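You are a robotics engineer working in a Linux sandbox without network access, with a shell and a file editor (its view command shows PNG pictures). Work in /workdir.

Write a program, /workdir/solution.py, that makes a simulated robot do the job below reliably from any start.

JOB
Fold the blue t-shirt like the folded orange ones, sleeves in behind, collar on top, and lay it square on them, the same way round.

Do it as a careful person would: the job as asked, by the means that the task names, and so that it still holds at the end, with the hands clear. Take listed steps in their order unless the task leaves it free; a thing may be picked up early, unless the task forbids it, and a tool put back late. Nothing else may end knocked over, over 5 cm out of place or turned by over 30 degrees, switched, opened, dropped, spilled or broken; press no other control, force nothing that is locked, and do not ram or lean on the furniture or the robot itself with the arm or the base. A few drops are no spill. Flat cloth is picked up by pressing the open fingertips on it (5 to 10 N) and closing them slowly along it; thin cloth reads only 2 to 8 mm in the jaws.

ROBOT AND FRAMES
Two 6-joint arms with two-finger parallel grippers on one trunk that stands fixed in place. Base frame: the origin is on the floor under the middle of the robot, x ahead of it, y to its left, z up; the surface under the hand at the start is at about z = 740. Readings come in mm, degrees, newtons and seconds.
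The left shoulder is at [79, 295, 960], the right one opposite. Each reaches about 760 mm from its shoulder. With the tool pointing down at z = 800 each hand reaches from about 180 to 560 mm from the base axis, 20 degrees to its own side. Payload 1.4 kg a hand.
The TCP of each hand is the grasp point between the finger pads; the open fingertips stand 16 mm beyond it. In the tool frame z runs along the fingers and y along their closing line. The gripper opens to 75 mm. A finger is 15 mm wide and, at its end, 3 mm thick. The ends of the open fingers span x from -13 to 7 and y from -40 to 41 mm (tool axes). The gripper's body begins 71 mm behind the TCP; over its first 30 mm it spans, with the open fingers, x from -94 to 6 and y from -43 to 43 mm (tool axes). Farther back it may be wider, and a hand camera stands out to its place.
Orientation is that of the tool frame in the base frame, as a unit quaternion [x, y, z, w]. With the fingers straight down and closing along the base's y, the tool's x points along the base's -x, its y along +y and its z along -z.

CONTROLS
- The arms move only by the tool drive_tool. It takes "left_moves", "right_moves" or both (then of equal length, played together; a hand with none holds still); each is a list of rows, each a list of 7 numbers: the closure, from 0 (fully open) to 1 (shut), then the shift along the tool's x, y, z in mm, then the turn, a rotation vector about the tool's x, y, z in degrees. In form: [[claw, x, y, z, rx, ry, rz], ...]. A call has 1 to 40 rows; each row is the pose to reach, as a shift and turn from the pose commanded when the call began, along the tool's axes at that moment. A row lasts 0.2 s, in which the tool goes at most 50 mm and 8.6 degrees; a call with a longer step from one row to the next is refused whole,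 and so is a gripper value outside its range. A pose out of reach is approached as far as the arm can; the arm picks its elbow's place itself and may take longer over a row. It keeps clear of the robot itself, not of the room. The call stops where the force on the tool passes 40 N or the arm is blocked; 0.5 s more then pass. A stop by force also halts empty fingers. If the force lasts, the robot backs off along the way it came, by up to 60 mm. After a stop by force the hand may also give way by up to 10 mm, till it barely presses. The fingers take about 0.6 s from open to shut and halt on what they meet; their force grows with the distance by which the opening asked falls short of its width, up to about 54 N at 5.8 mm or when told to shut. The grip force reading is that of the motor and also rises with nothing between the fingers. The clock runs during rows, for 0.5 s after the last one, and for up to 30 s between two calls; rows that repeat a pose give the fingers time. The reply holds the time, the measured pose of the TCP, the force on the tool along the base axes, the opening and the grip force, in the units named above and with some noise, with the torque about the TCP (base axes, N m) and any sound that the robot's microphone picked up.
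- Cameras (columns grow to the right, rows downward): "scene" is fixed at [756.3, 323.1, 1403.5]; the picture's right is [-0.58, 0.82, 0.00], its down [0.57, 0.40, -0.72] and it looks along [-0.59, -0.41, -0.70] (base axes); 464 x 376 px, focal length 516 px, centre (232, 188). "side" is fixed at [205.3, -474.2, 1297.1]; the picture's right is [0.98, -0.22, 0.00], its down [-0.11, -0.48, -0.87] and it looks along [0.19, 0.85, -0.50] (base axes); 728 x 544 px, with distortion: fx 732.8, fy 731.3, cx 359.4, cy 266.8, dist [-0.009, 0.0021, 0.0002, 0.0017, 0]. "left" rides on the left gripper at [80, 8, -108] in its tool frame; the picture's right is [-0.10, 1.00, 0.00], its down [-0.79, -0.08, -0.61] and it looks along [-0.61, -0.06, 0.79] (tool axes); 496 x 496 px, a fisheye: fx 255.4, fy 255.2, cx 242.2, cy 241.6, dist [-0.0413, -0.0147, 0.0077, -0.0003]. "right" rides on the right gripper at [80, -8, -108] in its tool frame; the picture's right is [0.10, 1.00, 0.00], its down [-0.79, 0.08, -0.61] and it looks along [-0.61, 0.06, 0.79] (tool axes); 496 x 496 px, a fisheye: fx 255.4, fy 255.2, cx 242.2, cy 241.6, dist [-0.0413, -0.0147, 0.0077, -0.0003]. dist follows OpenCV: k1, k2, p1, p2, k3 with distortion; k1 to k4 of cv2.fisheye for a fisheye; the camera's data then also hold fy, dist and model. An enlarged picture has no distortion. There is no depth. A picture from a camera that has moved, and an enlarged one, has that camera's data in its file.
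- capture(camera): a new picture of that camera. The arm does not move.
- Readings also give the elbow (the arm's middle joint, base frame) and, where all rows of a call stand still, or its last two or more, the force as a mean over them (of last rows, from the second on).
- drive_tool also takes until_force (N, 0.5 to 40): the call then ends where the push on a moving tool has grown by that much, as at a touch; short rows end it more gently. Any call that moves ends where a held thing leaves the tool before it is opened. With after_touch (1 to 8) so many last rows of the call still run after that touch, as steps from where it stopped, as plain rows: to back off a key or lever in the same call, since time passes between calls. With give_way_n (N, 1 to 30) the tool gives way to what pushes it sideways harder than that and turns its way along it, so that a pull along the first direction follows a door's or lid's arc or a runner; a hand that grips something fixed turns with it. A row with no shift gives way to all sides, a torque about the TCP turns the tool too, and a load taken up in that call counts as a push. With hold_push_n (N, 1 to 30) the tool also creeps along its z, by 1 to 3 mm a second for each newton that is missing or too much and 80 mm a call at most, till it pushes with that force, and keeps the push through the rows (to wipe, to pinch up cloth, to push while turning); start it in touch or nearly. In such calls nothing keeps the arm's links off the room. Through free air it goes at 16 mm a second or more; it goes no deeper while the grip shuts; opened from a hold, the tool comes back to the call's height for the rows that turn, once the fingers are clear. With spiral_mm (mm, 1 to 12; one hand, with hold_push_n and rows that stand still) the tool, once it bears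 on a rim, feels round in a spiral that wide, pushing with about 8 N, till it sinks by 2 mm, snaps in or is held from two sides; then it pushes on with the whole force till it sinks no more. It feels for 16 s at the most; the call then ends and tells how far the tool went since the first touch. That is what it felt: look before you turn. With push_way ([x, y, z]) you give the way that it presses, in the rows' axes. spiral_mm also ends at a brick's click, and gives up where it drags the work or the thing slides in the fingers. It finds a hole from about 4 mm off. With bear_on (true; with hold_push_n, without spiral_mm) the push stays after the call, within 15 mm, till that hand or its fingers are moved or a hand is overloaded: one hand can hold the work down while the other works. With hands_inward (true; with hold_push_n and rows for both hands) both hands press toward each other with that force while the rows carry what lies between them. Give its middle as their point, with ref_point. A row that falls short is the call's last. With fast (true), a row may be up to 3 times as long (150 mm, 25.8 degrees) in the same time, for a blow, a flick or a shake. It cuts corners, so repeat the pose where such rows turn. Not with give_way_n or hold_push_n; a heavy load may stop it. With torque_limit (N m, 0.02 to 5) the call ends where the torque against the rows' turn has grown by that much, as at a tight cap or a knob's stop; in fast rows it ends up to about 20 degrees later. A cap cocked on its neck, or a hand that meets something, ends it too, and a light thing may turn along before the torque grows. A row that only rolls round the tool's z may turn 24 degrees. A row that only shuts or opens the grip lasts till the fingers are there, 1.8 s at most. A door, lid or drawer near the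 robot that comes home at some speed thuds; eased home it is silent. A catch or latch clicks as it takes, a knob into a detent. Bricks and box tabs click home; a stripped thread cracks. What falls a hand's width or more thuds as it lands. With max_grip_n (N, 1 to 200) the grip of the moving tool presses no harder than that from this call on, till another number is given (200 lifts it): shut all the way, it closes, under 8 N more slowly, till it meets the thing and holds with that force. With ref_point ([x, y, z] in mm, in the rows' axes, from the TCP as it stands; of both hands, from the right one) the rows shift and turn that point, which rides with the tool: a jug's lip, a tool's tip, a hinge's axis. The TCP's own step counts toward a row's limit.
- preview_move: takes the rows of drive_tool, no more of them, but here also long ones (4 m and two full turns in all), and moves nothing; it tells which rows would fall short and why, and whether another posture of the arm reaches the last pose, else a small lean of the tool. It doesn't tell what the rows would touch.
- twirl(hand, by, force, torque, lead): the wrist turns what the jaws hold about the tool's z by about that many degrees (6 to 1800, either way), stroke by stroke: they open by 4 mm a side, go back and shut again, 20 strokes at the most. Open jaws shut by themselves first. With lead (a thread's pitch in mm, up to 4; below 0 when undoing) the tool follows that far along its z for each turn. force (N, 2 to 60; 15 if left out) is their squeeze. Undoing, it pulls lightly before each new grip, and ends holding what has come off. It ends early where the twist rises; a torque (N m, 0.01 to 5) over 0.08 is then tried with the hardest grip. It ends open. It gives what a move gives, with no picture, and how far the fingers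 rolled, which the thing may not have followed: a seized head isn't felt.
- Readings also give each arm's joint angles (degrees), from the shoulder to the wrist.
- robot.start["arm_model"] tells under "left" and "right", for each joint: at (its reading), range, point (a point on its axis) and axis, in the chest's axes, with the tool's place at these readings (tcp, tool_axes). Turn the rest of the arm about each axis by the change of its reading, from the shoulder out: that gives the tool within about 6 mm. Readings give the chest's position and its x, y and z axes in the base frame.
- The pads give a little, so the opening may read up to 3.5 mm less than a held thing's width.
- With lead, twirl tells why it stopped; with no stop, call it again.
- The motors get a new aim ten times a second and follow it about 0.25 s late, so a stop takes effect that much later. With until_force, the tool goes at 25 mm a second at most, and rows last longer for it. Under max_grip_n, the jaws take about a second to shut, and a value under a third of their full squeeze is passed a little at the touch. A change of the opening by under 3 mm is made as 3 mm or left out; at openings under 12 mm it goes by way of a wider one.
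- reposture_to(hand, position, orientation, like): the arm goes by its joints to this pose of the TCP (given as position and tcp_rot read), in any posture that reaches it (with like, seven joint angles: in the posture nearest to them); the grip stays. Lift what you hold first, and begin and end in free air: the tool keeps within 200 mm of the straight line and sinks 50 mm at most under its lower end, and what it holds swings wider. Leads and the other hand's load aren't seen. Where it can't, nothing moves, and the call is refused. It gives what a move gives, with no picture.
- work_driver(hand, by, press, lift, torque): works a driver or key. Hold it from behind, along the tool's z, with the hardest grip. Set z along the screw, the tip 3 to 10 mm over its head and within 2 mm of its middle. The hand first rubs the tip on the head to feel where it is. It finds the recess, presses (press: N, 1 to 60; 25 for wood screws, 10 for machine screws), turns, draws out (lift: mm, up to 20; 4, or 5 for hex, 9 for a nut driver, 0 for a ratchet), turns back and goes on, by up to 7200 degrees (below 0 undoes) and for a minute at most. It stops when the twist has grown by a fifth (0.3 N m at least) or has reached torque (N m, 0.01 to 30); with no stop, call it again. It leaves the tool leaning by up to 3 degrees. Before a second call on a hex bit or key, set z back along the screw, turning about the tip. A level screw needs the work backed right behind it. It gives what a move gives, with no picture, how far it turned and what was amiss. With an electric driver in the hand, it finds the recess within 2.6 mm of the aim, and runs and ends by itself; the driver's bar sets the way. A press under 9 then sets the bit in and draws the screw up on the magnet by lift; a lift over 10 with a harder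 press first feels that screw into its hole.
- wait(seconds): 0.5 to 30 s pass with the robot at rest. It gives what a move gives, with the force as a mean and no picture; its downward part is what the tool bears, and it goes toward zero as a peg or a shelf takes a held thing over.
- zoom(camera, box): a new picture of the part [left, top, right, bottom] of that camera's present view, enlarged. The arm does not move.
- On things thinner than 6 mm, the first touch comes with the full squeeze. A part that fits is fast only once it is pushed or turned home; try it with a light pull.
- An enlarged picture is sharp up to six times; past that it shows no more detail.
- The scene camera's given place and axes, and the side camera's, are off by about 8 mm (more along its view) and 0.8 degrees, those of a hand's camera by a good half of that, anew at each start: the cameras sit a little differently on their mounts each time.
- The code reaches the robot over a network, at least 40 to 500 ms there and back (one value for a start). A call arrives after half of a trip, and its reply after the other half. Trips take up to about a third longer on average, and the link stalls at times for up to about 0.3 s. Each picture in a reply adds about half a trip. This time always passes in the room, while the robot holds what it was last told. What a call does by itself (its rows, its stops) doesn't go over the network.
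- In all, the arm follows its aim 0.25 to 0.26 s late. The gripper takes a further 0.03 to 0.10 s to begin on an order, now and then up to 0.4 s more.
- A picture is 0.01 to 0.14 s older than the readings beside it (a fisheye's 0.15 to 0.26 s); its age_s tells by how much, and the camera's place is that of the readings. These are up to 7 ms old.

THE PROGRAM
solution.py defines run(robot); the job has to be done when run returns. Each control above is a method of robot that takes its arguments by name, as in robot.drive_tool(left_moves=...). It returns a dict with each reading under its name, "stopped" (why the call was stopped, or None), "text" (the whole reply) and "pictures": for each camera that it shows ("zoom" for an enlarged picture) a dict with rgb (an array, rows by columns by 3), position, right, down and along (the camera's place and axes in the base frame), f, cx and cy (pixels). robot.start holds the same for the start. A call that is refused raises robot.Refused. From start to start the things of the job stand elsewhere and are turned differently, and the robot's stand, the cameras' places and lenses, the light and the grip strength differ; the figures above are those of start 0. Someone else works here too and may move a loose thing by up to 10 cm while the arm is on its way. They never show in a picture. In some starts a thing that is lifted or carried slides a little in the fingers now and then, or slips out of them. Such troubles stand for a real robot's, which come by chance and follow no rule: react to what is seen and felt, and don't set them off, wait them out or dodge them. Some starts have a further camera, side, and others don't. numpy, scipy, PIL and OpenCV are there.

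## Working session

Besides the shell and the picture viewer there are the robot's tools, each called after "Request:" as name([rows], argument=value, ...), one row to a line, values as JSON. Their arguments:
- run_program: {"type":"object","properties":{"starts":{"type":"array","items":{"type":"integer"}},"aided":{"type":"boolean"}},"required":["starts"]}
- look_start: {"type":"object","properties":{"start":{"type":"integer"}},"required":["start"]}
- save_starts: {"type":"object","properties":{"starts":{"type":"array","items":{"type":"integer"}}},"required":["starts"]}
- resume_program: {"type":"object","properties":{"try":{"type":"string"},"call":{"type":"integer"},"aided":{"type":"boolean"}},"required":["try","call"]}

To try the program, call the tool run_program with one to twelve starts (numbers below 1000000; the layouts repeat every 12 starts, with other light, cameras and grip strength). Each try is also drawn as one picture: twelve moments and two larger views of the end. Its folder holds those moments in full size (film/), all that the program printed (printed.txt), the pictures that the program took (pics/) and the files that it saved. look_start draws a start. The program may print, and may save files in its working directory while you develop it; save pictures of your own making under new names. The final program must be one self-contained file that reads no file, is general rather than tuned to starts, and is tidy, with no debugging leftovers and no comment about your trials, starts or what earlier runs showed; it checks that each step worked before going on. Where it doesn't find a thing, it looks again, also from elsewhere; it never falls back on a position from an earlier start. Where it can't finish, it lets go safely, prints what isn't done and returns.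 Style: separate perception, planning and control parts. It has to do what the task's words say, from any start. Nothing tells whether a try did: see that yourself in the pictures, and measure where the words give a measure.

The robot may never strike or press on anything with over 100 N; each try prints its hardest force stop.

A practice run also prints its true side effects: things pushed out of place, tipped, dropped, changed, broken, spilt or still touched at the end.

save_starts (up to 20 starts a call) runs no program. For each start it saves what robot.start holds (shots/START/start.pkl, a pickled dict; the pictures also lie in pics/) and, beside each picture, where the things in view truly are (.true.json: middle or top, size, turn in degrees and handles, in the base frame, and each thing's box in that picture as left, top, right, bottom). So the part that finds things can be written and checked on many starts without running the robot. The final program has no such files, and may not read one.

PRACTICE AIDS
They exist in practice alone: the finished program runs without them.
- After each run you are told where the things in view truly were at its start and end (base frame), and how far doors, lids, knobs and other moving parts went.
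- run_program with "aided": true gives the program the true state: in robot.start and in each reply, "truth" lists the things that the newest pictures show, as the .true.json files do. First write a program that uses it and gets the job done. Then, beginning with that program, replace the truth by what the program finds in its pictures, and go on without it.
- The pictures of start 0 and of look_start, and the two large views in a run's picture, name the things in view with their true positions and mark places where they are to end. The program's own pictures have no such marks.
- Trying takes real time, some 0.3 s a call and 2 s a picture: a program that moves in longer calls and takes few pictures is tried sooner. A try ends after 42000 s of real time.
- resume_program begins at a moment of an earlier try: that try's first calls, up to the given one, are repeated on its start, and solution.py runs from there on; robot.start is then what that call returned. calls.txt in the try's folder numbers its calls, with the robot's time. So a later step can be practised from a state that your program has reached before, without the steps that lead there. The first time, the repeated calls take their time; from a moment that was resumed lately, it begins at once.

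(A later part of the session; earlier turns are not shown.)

View /tmp/m.png

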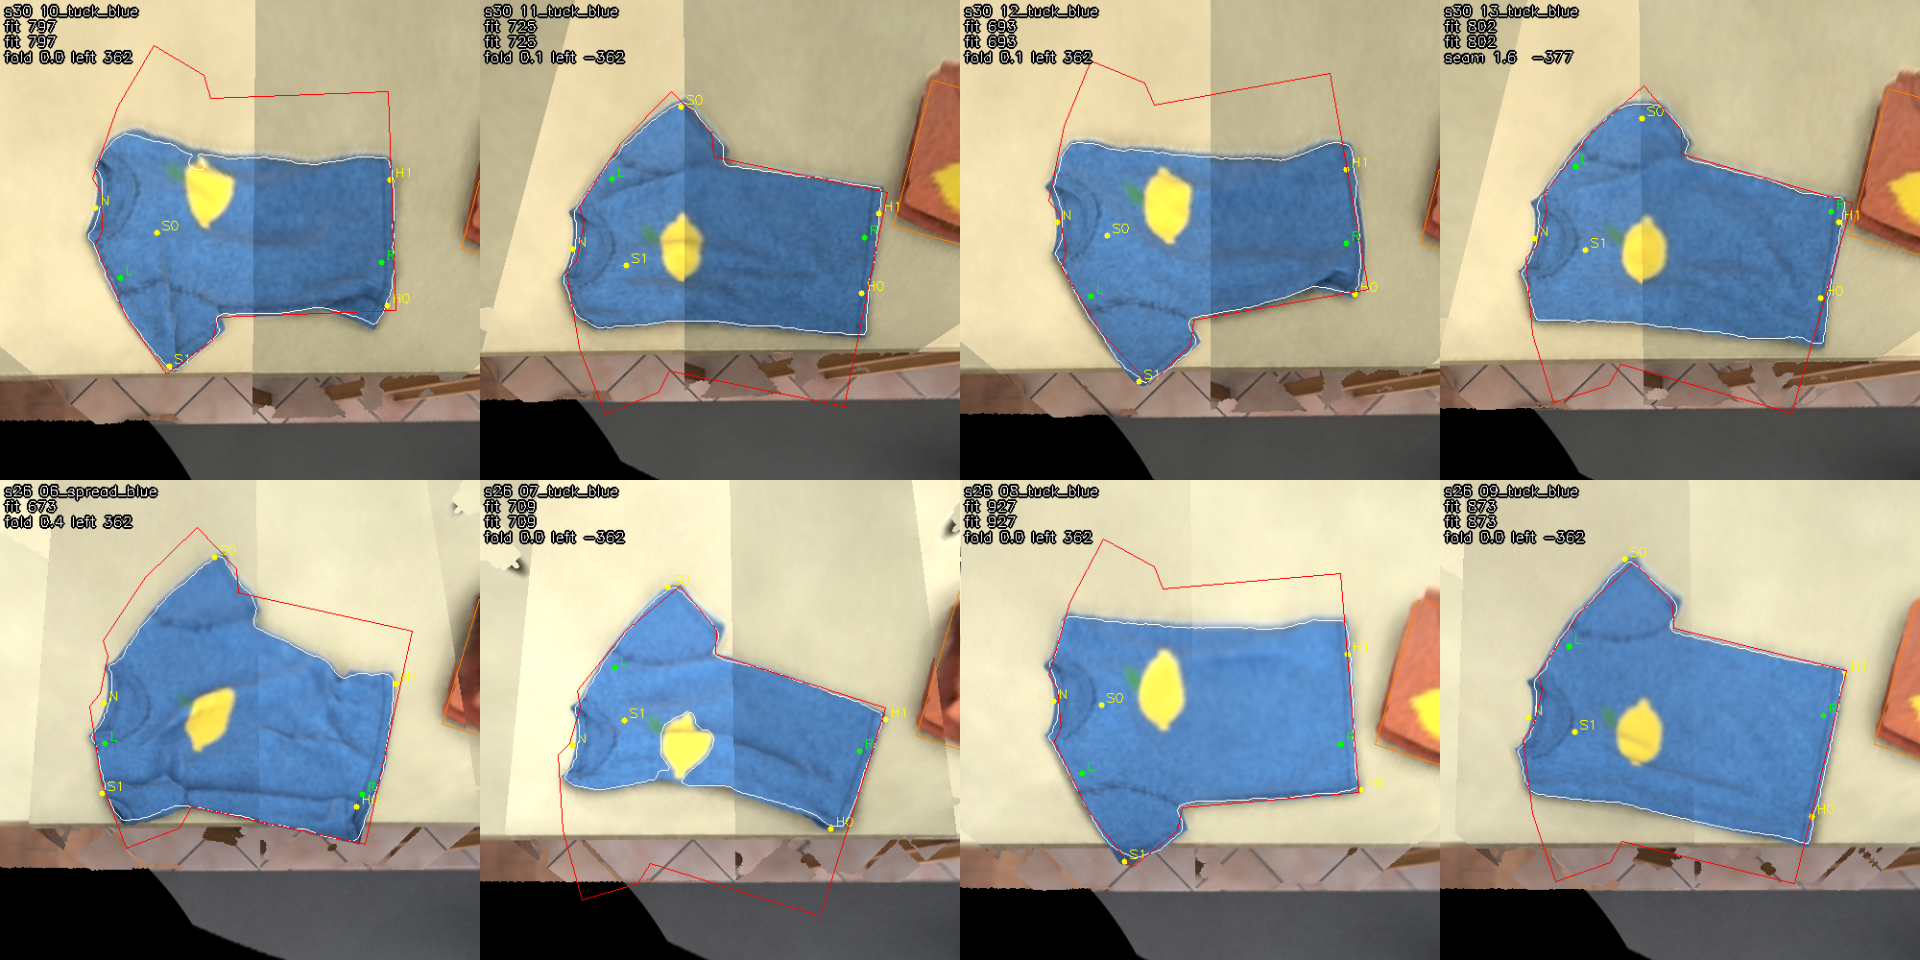

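```bash
cd /workdir; wc -l src/*.py dev/*.py
```

```text
   175 src/a_base.py
   297 src/b_vision.py
   110 src/c_survey.py
   107 src/c_tshirt.py
   281 src/d_plan.py
   235 src/e_legs.py
   172 src/f_pile.py
   350 src/f_steps.py
    97 src/g_control.py
   271 src/h_job.py
     3 dev/build.py
    55 dev/dbg.py
    73 dev/dry.py
    44 dev/dry2.py
     9 dev/dry8.py
    18 dev/dry9.py
     6 dev/ed.py
    44 dev/exp8.py
    12 dev/exp9.py
    27 dev/exp_m1.py
    17 dev/exp_m3.py
    18 dev/exp_push.py
    38 dev/fake.py
    15 dev/fit2.py
    50 dev/kit.py
    82 dev/lib0.py
    12 dev/masks.py
    13 dev/mkstates.py
    11 dev/mont.py
    16 dev/pile1.py
    20 dev/rows.py
     9 dev/seq.py
    19 dev/sheet.py
    14 dev/shv.py
     7 dev/snaps.py
  2095 dev/sol.py
    14 dev/states.py
   115 dev/trial.py
  4951 total
```

```bash
cd /workdir; cat src/f_steps.py
```

```text
# ======================================================================================
# Planning: where to take hold of the shirt, and where to lay it
# ======================================================================================

# Distances of the two long folds from the shirt's middle. They close in toward the hem, which ends
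# underneath and widens a little while it hangs.
HEM_FOLD, TOP_FOLD, SEAM = 102.0, 106.0, 152.0
INSET, SIDE_INSET = 20.0, 32.0
STACKING_COST = 1.5  # at most, for the pile to count as within reach of both hands


@dataclass
class Hold:
    """Two spots by which to hang the shirt. In a lengthwise hold the first is on the hem."""
    kind: str
    cost: float
    spots: np.ndarray
    closings: tuple
    hang: float = 440.0
    body: np.ndarray = None  # in a lengthwise hold, the way from the held line to the shirt's middle
    slack: bool = True  # whether there may be cloth to pull out between the spots

    @property
    def lengthwise(self):
        return self.body is not None

    @property
    def width(self):
        return NARROW if self.lengthwise else WIDE


def lengthwise_holds(lie):
    """Along a fold line or a side seam: hung from these, the rest of the shirt falls straight."""
    for side, (hem, top) in itertools.product((1, -1), itertools.product((HEM_FOLD, SEAM), (TOP_FOLD, SEAM))):
        ends, misses = lie.line(side * hem, side * top)
        way, on_fold = unit(ends[1] - ends[0]), SEAM not in (hem, top)
        if norm(ends[1] - ends[0]) > 280:
            cost = (0.0 if on_fold else 1.5) + np.maximum(misses - 8, 0).sum() / 18 + 3.5 * (1 - lie.wing(side))
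            yield Hold("fold" if on_fold else "seam", cost, ends + np.outer([INSET, -INSET], way), (bearing(way) + 90,) * 2,
                       SLEEVE_TIP[0] + (hem + 3 * top) / 4 - 22, -side * lie.spread.across, misses.max() > 15 or not on_fold)


def corner_holds(lie):
    """By two of the shirt's own corners, which lets fall what is turned in at the other end."""
    hem, tip, shoulder_ = (HEM_CORNER, 135.0), (SLEEVE_TIP, 197.0), (SHOULDER, 240.0)
    collar_in, hem_in = lie.miss((0.0, 440.0)) > 15, lie.miss((0.0, 15.0)) > 15
    pairs = [("side", 4.2, 430, (hem, side), (tip, side)) for side in (1, -1)]
    pairs += [("hem", 4.0 if collar_in else 7.0, 450, (hem, 1), (hem, -1)),
              ("shoulders", 3.5 if hem_in else 4.5, 410, (shoulder_, 1), (shoulder_, -1)),
              ("sleeves", 5.5, 370, (tip, 1), (tip, -1))]
    for kind, cost, hang, *ends in pairs:
        tips = np.array([np.multiply(point, [side, 1]) for (point, _), side in ends])
        inward = np.array([heading(way) * [side, 1] for (_, way), side in ends])
        spots = lie.spread.on_table(tips + 28 * inward)
        if lie.survey.shape.outside(spots).max() < -4:
            yield Hold(kind, cost + np.maximum(lie.miss(tips) - 10, 0).sum() / 15, spots,
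                       tuple(bearing(spots - lie.spread.on_table(tips)) + 90), hang)


def outline_holds(survey, laid):
    """By two corners of the outline. What hung lowest, or juts out sharply, is likely a corner of the shirt."""
    corners = survey.corners()
    tips = np.array([corner.tip for corner in corners])
    worth = np.clip((np.array([corner.sharpness for corner in corners]) - 50) / 90, 0, 1)
    depth = abs((tips - laid.middle) @ heading(laid.angle)) if laid else np.zeros(len(tips))
    worth = np.maximum(worth, 1.3 * (depth / max(depth.max(), 120)) ** 4)
    for i, j in itertools.combinations(range(len(corners)), 2):
        apart, same_line = norm(tips[i] - tips[j]), laid is not None and max(depth[i], depth[j]) < 90
        if apart > 130:
            yield Hold("outline", 9.0 - worth[i] - worth[j] - min(apart, 420) / 200 + 2.0 * same_line,
                       np.array([corners[k].tip + 28 * corners[k].inward for k in (i, j)]),
                       tuple(bearing(corners[k].inward) + 90 for k in (i, j)))


def second_fold(lie):
    """The spots and the way to the body for the second long fold, if the first is made and the rest lies well."""
    if not (lie.known and lie.survey.face_up):
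        return None
    side, heights = max((1, -1), key=lie.wing), np.linspace(40, 400, 10)
    edge = np.array([lie.survey.shape.stretch(lie.spread.on_table((0, v)), -side * lie.spread.across)[1] for v in heights])
    line = np.polyfit(heights, edge, 1)
    hem, top = np.polyval(line, [0, top_edge(TOP_FOLD)])
    ends, misses = lie.line(side * (2 * HEM_FOLD - hem), side * (2 * TOP_FOLD - top))
    flaws = [abs(edge - np.polyval(line, heights)).max() / 14, abs(hem - HEM_FOLD) / 28, abs(top - TOP_FOLD) / 18,
             lie.panel_flaw(-side * 75, side * 115) / 18, misses.max() / 22, (1 - lie.wing(side)) / 0.35]
    print('flaws', np.round(flaws, 2), round(hem), round(top))  # DEV
    if max(flaws) > 1:
        return None
    return ends + np.outer([INSET, -INSET], unit(ends[1] - ends[0])), -side * lie.spread.across


def across_spots(survey, box, along):
    """Where the left and the right hand pinch across the garment, `along` from its box's middle: through all layers."""
    middle, across = box.point(along, 0), left_of(box.along)
    edges = survey.shape.stretch(middle, across) + [SIDE_INSET, -SIDE_INSET]
    return middle + edges[::-1, None] * across


def fold_pinch(space, spots, up):
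    """The cost and the poses of scooping up the folded shirt's fold, the hands' fingers sloping toward each other."""
    return space.together(spots, [up] * 2, 20, [up - 90 * SIDE[hand] for hand in HANDS], GRIP * heading(up), (35, 10))


def trailed(way, pull, distance, box):
    """Which way a garment's edge leads once it has been drawn so far in the direction `pull`."""
    arm = box.length / 2 - GRIP / 2
    pivot = arm + (box.length ** 2 + box.width ** 2) / (13 * arm)
    return pull + 2 * np.degrees(np.arctan(np.tan(np.radians(wrap(way - pull)) / 2) * np.exp(-distance / pivot)))


@dataclass
class Lay:
    """Where the hands end when they lay the cloth, and how far ahead of that they begin."""
    span: Span
    travel: float
    cost: float


@dataclass
class Tow:
    """One hand's pinch on an edge, and the stops through which it draws it."""
    hand: str
    pose: np.ndarray
    stops: list


class Planner:
    """Chooses poses and places so that each step is in reach and leaves the next one in reach."""

    def __init__(self, space):
        self.space, self.table = space, space.calibration.table
        self.reach = functools.partial(holding_reach, space.calibration)
        self._halving_cost = functools.lru_cache(None)(self._halving_cost)

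    def home(self):
        """A good place to lay the shirt, however it is held."""
        return self.lay(Hold("any", 0.0, None, None), 400.0, 1)

    @staticmethod
    def _spans(gap, turns, step):
        angle, x, y = (a.ravel() for a in np.meshgrid(turns, np.arange(80.0, 720, step), np.arange(-640.0, 641, step)))
        return Span(np.c_[x, y], angle, gap)

    def _lay_costs(self, spans, trail, hang, yaws):
        """For each span, the cost and the travel of laying there; `yaws` gives a hand's choice of yaws at a place."""
        def cost(height, ahead):
            return sum(self.reach(hand, height).cost(place, *yaws(hand, place))
                       for hand in HANDS for place in [spans.place(hand, trail * ahead)])

        travels = hang + np.array([25.0, 0, -25, -55, -90, -130])
        starts = np.array([cost(50 * round(hang / 50 + 0.4), travel) + (max(hang + 25 - travel, 0) / 55) ** 2 for travel in travels])
        cloth = Rectangle(spans.moved(trail * 0.37 * hang).middle, spans.angle, 0.84 * hang, spans.gap + 30)
        swept = Rectangle(spans.moved(trail * (hang / 2 - 35)).middle, spans.angle, hang + 70, spans.gap + 50)
        costs = cost(12, 0) + cost(12, -55) + starts.min(0) + overhang(self.table, cloth.corners()).sum(0) + crowding(swept, self.space.pile)
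        return costs, trail * travels[starts.argmin(0)]

    def _pinch_costs(self, spans, *closings):
        return sum(self.reach(hand, 0).cost(place, *(closing + turn for closing in closings for turn in (90, -90)))
                   + 4 * overhang(self.table, place, 25) for hand in HANDS for place in [spans.place(hand)])

    def lay(self, hold, gap, trail, collar=None):
        """Where to lay the held shirt; with `collar`, the hand at that end, this makes the first long fold."""
        spans = self._spans(gap, np.arange(-60.0, 61, 5), 20)
        if hold.lengthwise:
            costs, travels = self._lay_costs(spans, trail, hold.hang, lambda *_: (spans.angle + 90, spans.angle - 90))
            beyond = hold.hang - SLEEVE_TIP[0] + TOP_FOLD - (15 if collar else 0)
            costs += self._pinch_costs(spans.moved(trail * beyond, 425 - gap), spans.angle)
        else:
            costs, travels = self._lay_costs(spans, trail, hold.hang, lambda hand, place: [outward(hand, place)])
            costs += 0.3 * self._pinch_costs(spans.moved(trail * 300, 400 - gap), *(spans.angle + np.c_[[0, 45, 90, 135]]))
        if collar:
            middles, ups = spans.moved(trail * (TOP_FOLD - GRIP)).middle, spans.angle + 90 * SIDE[collar]
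            index, cost = cheapest(costs, lambda i: min(self.halving_cost(middles[i], ups[i]), 4.0), 1500)
        else:
            index, cost = costs.argmin(), costs.min()
        return Lay(spans.pick(index), travels[index], cost)

    def spreading(self, lie, holds, start):
        """The first of these holds that is in reach: it, the poses that pinch it, its lay, and the hand at the collar
        if this makes the first long fold."""
        for hold in holds:
            for cost, poses, lay, collar in sorted(self._ways_to_hold(hold, lie.survey.face_up), key=lambda way: way[0]):
                route = Route(self.space, start)
                add_pinch(route, poses, hold.width)
                add_lift(route, 80)
                add_carry(route, lay.span.moved(0.45 * lay.travel), hold.hang + 70, QUICK)
                add_lay(route, lay.span, lay.travel, hold.hang, 12)
                if route.possible():
                    return hold, poses, lay, collar
        raise Unreachable("no hold on the shirt is in reach")

    def _ways_to_hold(self, hold, face_up):
        play = 20 if hold.lengthwise else 60
        for order in ([0, 1], [1, 0]):
            spots, closings = hold.spots[order], np.array(hold.closings)[order]
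            span = Span.between(*spots)
            if abs(wrap(span.angle)) > 125 or not self.space.together(spots, closings, play)[1]:
                continue
            trail, collar = 1, None
            if hold.lengthwise:
                trail = np.sign(hold.body @ heading(span.angle)) * (1 if face_up else -1)
                collar = HANDS[order.index(1)] if hold.kind == "fold" and face_up else None
            lay = self.lay(hold, max(span.gap + 8, 400), trail, collar)
            turn = wrap(lay.span.angle - span.angle)
            wishes = [outward(hand, lay.span.place(hand, min(lay.travel / 2, 0))) for hand in HANDS]
            if hold.lengthwise:
                wishes = [wish + wrap(lay.span.angle + 90 - wish, 180) for wish in wishes]
            cost, poses = self.space.together(spots, closings, play, np.array(wishes) - turn)
            if poses:
                lay.span = replace(lay.span, gap=span.gap + 8, yaws=Span.held_by(poses).yaws, limit=105 if hold.lengthwise else 50)
                yield cost + lay.cost + abs(turn) / 90, poses, lay, collar

    def tucking(self, spots, body):
        """The poses that pinch the second long fold, and which way of their span the body lies."""
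        ways = [self.space.together(spots[order] + GRIP * body, [bearing(body)] * 2, 20, slide=GRIP * body)
                for order in ([0, 1], [1, 0]) if abs(wrap(Span.between(*spots[order]).angle)) < 110]
        _, poses = min(ways, key=lambda way: way[0])
        if not poses:
            raise Unreachable("the second long fold is out of reach")
        return poses, np.sign(body @ heading(Span.held_by(poses).angle))

    def halving_poses(self, span):
        places = [span.place(hand) for hand in HANDS]
        if self.table.outside(places).max() > -20:
            return np.inf, None
        return self.space.together(places, [span.angle] * 2, 20)

    def halving_cost(self, middle, up):
        """The cost of pinching across a strip at `middle`, with some room for it lying a little elsewhere."""
        return self._halving_cost(*np.round(middle / 20).astype(int).tolist(), int(round(wrap(up) / 5)))

    def _halving_cost(self, x, y, up):
        return self.halving_poses(Span(20.0 * np.array([x, y]), 5.0 * up, HEM_FOLD + TOP_FOLD - 2 * SIDE_INSET - 10))[0]

    def halving(self, span, width, start):
        """The poses that pinch across the strip at this span, and its lay; nothing if that is out of reach."""
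        cost, poses = self.halving_poses(span)
        if cost > 6:
            return None
        lay = self.packet_lay(Span.held_by(poses), width)
        route = Route(self.space, start)
        add_pinch(route, poses, NARROW)
        add_halving(route, lay)
        return (poses, lay) if route.possible() else None

    def packet_lay(self, held, width):
        """Where to lay the shirt that hangs by its middle, so that both hands can take it to the pile from there."""
        spans = replace(self._spans(held.gap - 4, np.arange(-100.0, 101, 5), 20), yaws=held.yaws)
        yaws = dict(zip(HANDS, held.yaws))
        costs, travels = self._lay_costs(spans, 1, HALF_HANG, lambda hand, place: [
            natural_yaw(hand, place, spans.angle + yaws[hand], spans.limit)])
        for hand in HANDS:
            off = wrap(spans.angle + yaws[hand] - outward(hand, spans.place(hand)))
            costs += (np.maximum(abs(off) - spans.limit, 0) / 25) ** 2
        packets = Rectangle(spans.moved(FOLDED_LENGTH / 2 - GRIP).middle, spans.angle, FOLDED_LENGTH, width)
        near = np.nonzero(costs < costs.min() + 8)[0]
        folds = spans.pick(near)
        crowded = Space(self.space.calibration, replace(self.berth, length=self.berth.length + 40, width=self.berth.width + 40))
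        costs = (costs[near] + np.minimum(self._inward_cost(folds, 0, 10, -GRIP - 15), 8)
                 + (wrap(folds.angle - self.berth.angle) / 60) ** 2 + crowding(packets.pick(near), self.berth, 50))

        def tightness(index):
            poses = folds.pick(index).poses(self.space, 15)
            pickup, _ = fold_pinch(crowded, [folds.pick(index).place(hand, -10) for hand in HANDS], folds.angle[index])
            return max(8 - self.space.margins(np.array([poses[hand] for hand in HANDS])).min(), 0) ** 2 / 16 + min(pickup, 8)

        index, cost = cheapest(costs, tightness, 400)
        return Lay(folds.pick(index), travels[near[index]], cost)

    def _hitch_cost(self, hand, hitch, way):
        return np.maximum(*(self.reach(hand, 0).cost(hitch + out * heading(way), way + 90, way - 90) for out in (0, GRIP)))

    def _inward_cost(self, spans, height, *aheads):
        """The cost of both hands standing at the spans, and ahead of them, with their fingers sloping toward each other."""
        return sum(np.max([self.reach(hand, height).cost(spans.place(hand, ahead), spans.angle - 90 * SIDE[hand],
                                                   spans.angle - 70 * SIDE[hand]) for ahead in aheads], 0) for hand in HANDS)

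    def stacking_cost(self, piles):
        """The cost of laying the folded shirt on a pile that stands there."""
        spans = Span(piles.point(GRIP - FOLDED_LENGTH / 2, 0), piles.angle, piles.width - 2 * SIDE_INSET)
        beyond = sum(np.maximum(norm(spans.place(hand, HALF_HANG) - shoulder(hand)[:2]) - 730, 0) for hand in HANDS)
        return beyond / 25 + np.minimum(self._inward_cost(spans, PILE_HEIGHT + 15, 0, -NARROW)
                                        + self._inward_cost(spans, PILE_HEIGHT + HALF_HANG + 25, HALF_HANG + 5), 5)

    def berthing(self, pile, home, garment=None):
        """The pushes to where both hands reach over the pile, even if it ends a little off, and it can be pushed home."""
        def cost(piles):
            return sum(self.stacking_cost(replace(piles, centre=piles.point(8, 8 * side), angle=piles.angle + 5 * side))
                       for side in (1, -1))

        mover = PileMover(self.space.calibration)
        return mover.plan(pile, lambda piles: 2 * cost(piles), garment, extra=lambda end: mover.homing(end, home, 1)[0])[1]

    def berth(self):
        """Where the pile will stand once both hands reach over it."""
        pile = self.space.pile
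        shoves = self.berthing(pile, pile) if self.stacking_cost(pile) > STACKING_COST else []
        return shoves[-1].goal if shoves else pile

    def stacking(self, packet, spots):
        """The poses that pinch the folded shirt at its fold."""
        _, poses = fold_pinch(self.space, spots, packet.angle)
        if not poses:
            raise Unreachable("the folded shirt is out of reach")
        return poses

    def pile_lay(self, packet, poses):
        """The lay that brings the shirt, pinched at these poses, square onto the pile; and how far it hangs."""
        pile, held = self.space.pile, Span.held_by(poses)
        along, across = packet.local(held.middle)
        span = replace(held, middle=pile.point(along, across), angle=held.angle + wrap(pile.angle - packet.angle), floor=PILE_HEIGHT)
        hang = packet.length / 2 - along
        return Lay(span.moved(wider=TAUT), hang + 5, 0.0), hang

    def haul(self, garment, edges, next_cost):
        """The straight tow along the table, by one of these edges, that leaves the garment best for the next step."""
        options = []
        for turn in edges:
            box = leading_with(garment, turn)
            arm = box.length / 2 - GRIP
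            hitch = box.point(arm, 0)
            off, distance = (a.ravel() for a in np.meshgrid(np.arange(-90.0, 91, 7.5), np.arange(30.0, 451, 30)))
            costs = distance / 300 + (off / 60) ** 2
            for share in (0.5, 1.0):
                end = hitch + share * distance[:, None] * heading(box.angle + off)
                way = trailed(box.angle, box.angle + off, share * distance, box)
                moved = Rectangle(end - arm * heading(way), way, box.length, box.width)
                costs += crowding(moved, self.space.pile) / 2 + overhang(self.table, moved.corners(), -40).sum(0) / 4
            for hand in HANDS:
                reach = (self._hitch_cost(hand, hitch[None], box.angle)
                         + self.reach(hand, 12).cost(end + 55 * heading(way), *(way + np.array([[60], [90], [120], [-60], [-90], [-120]]))))
                index, cost = cheapest(costs + reach, lambda i: next_cost(leading_with(moved.pick(i), -turn)))
                options.append((cost, hand, hitch, box.angle, off[index], distance[index], box))
        cost, hand, hitch, way, off, distance, box = min(options, key=lambda option: option[0])
        if cost == np.inf:
            raise Unreachable("the shirt cannot be drawn to where both hands reach it")
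        return self._tow(hand, [(hitch + run * heading(way + off), 16.0, trailed(way, way + off, run, box))
                                for run in distance * np.array([0, 0.1, 0.4, 0.7, 1])])

    def _tow(self, hand, stops):
        (hitch, _, way), (end, _, last_way) = stops[0], stops[-1]
        wish = outward(hand, (hitch + end) / 2) - wrap(last_way - way) / 2
        stance = self.space.stance(hand, hitch, way, 20, wish + wrap(way + 90 - wish, 180), -GRIP * heading(way))
        if not len(stance.costs):
            raise Unreachable("the edge of the shirt is out of reach")
        return Tow(hand, stance.poses[0], stops)
```

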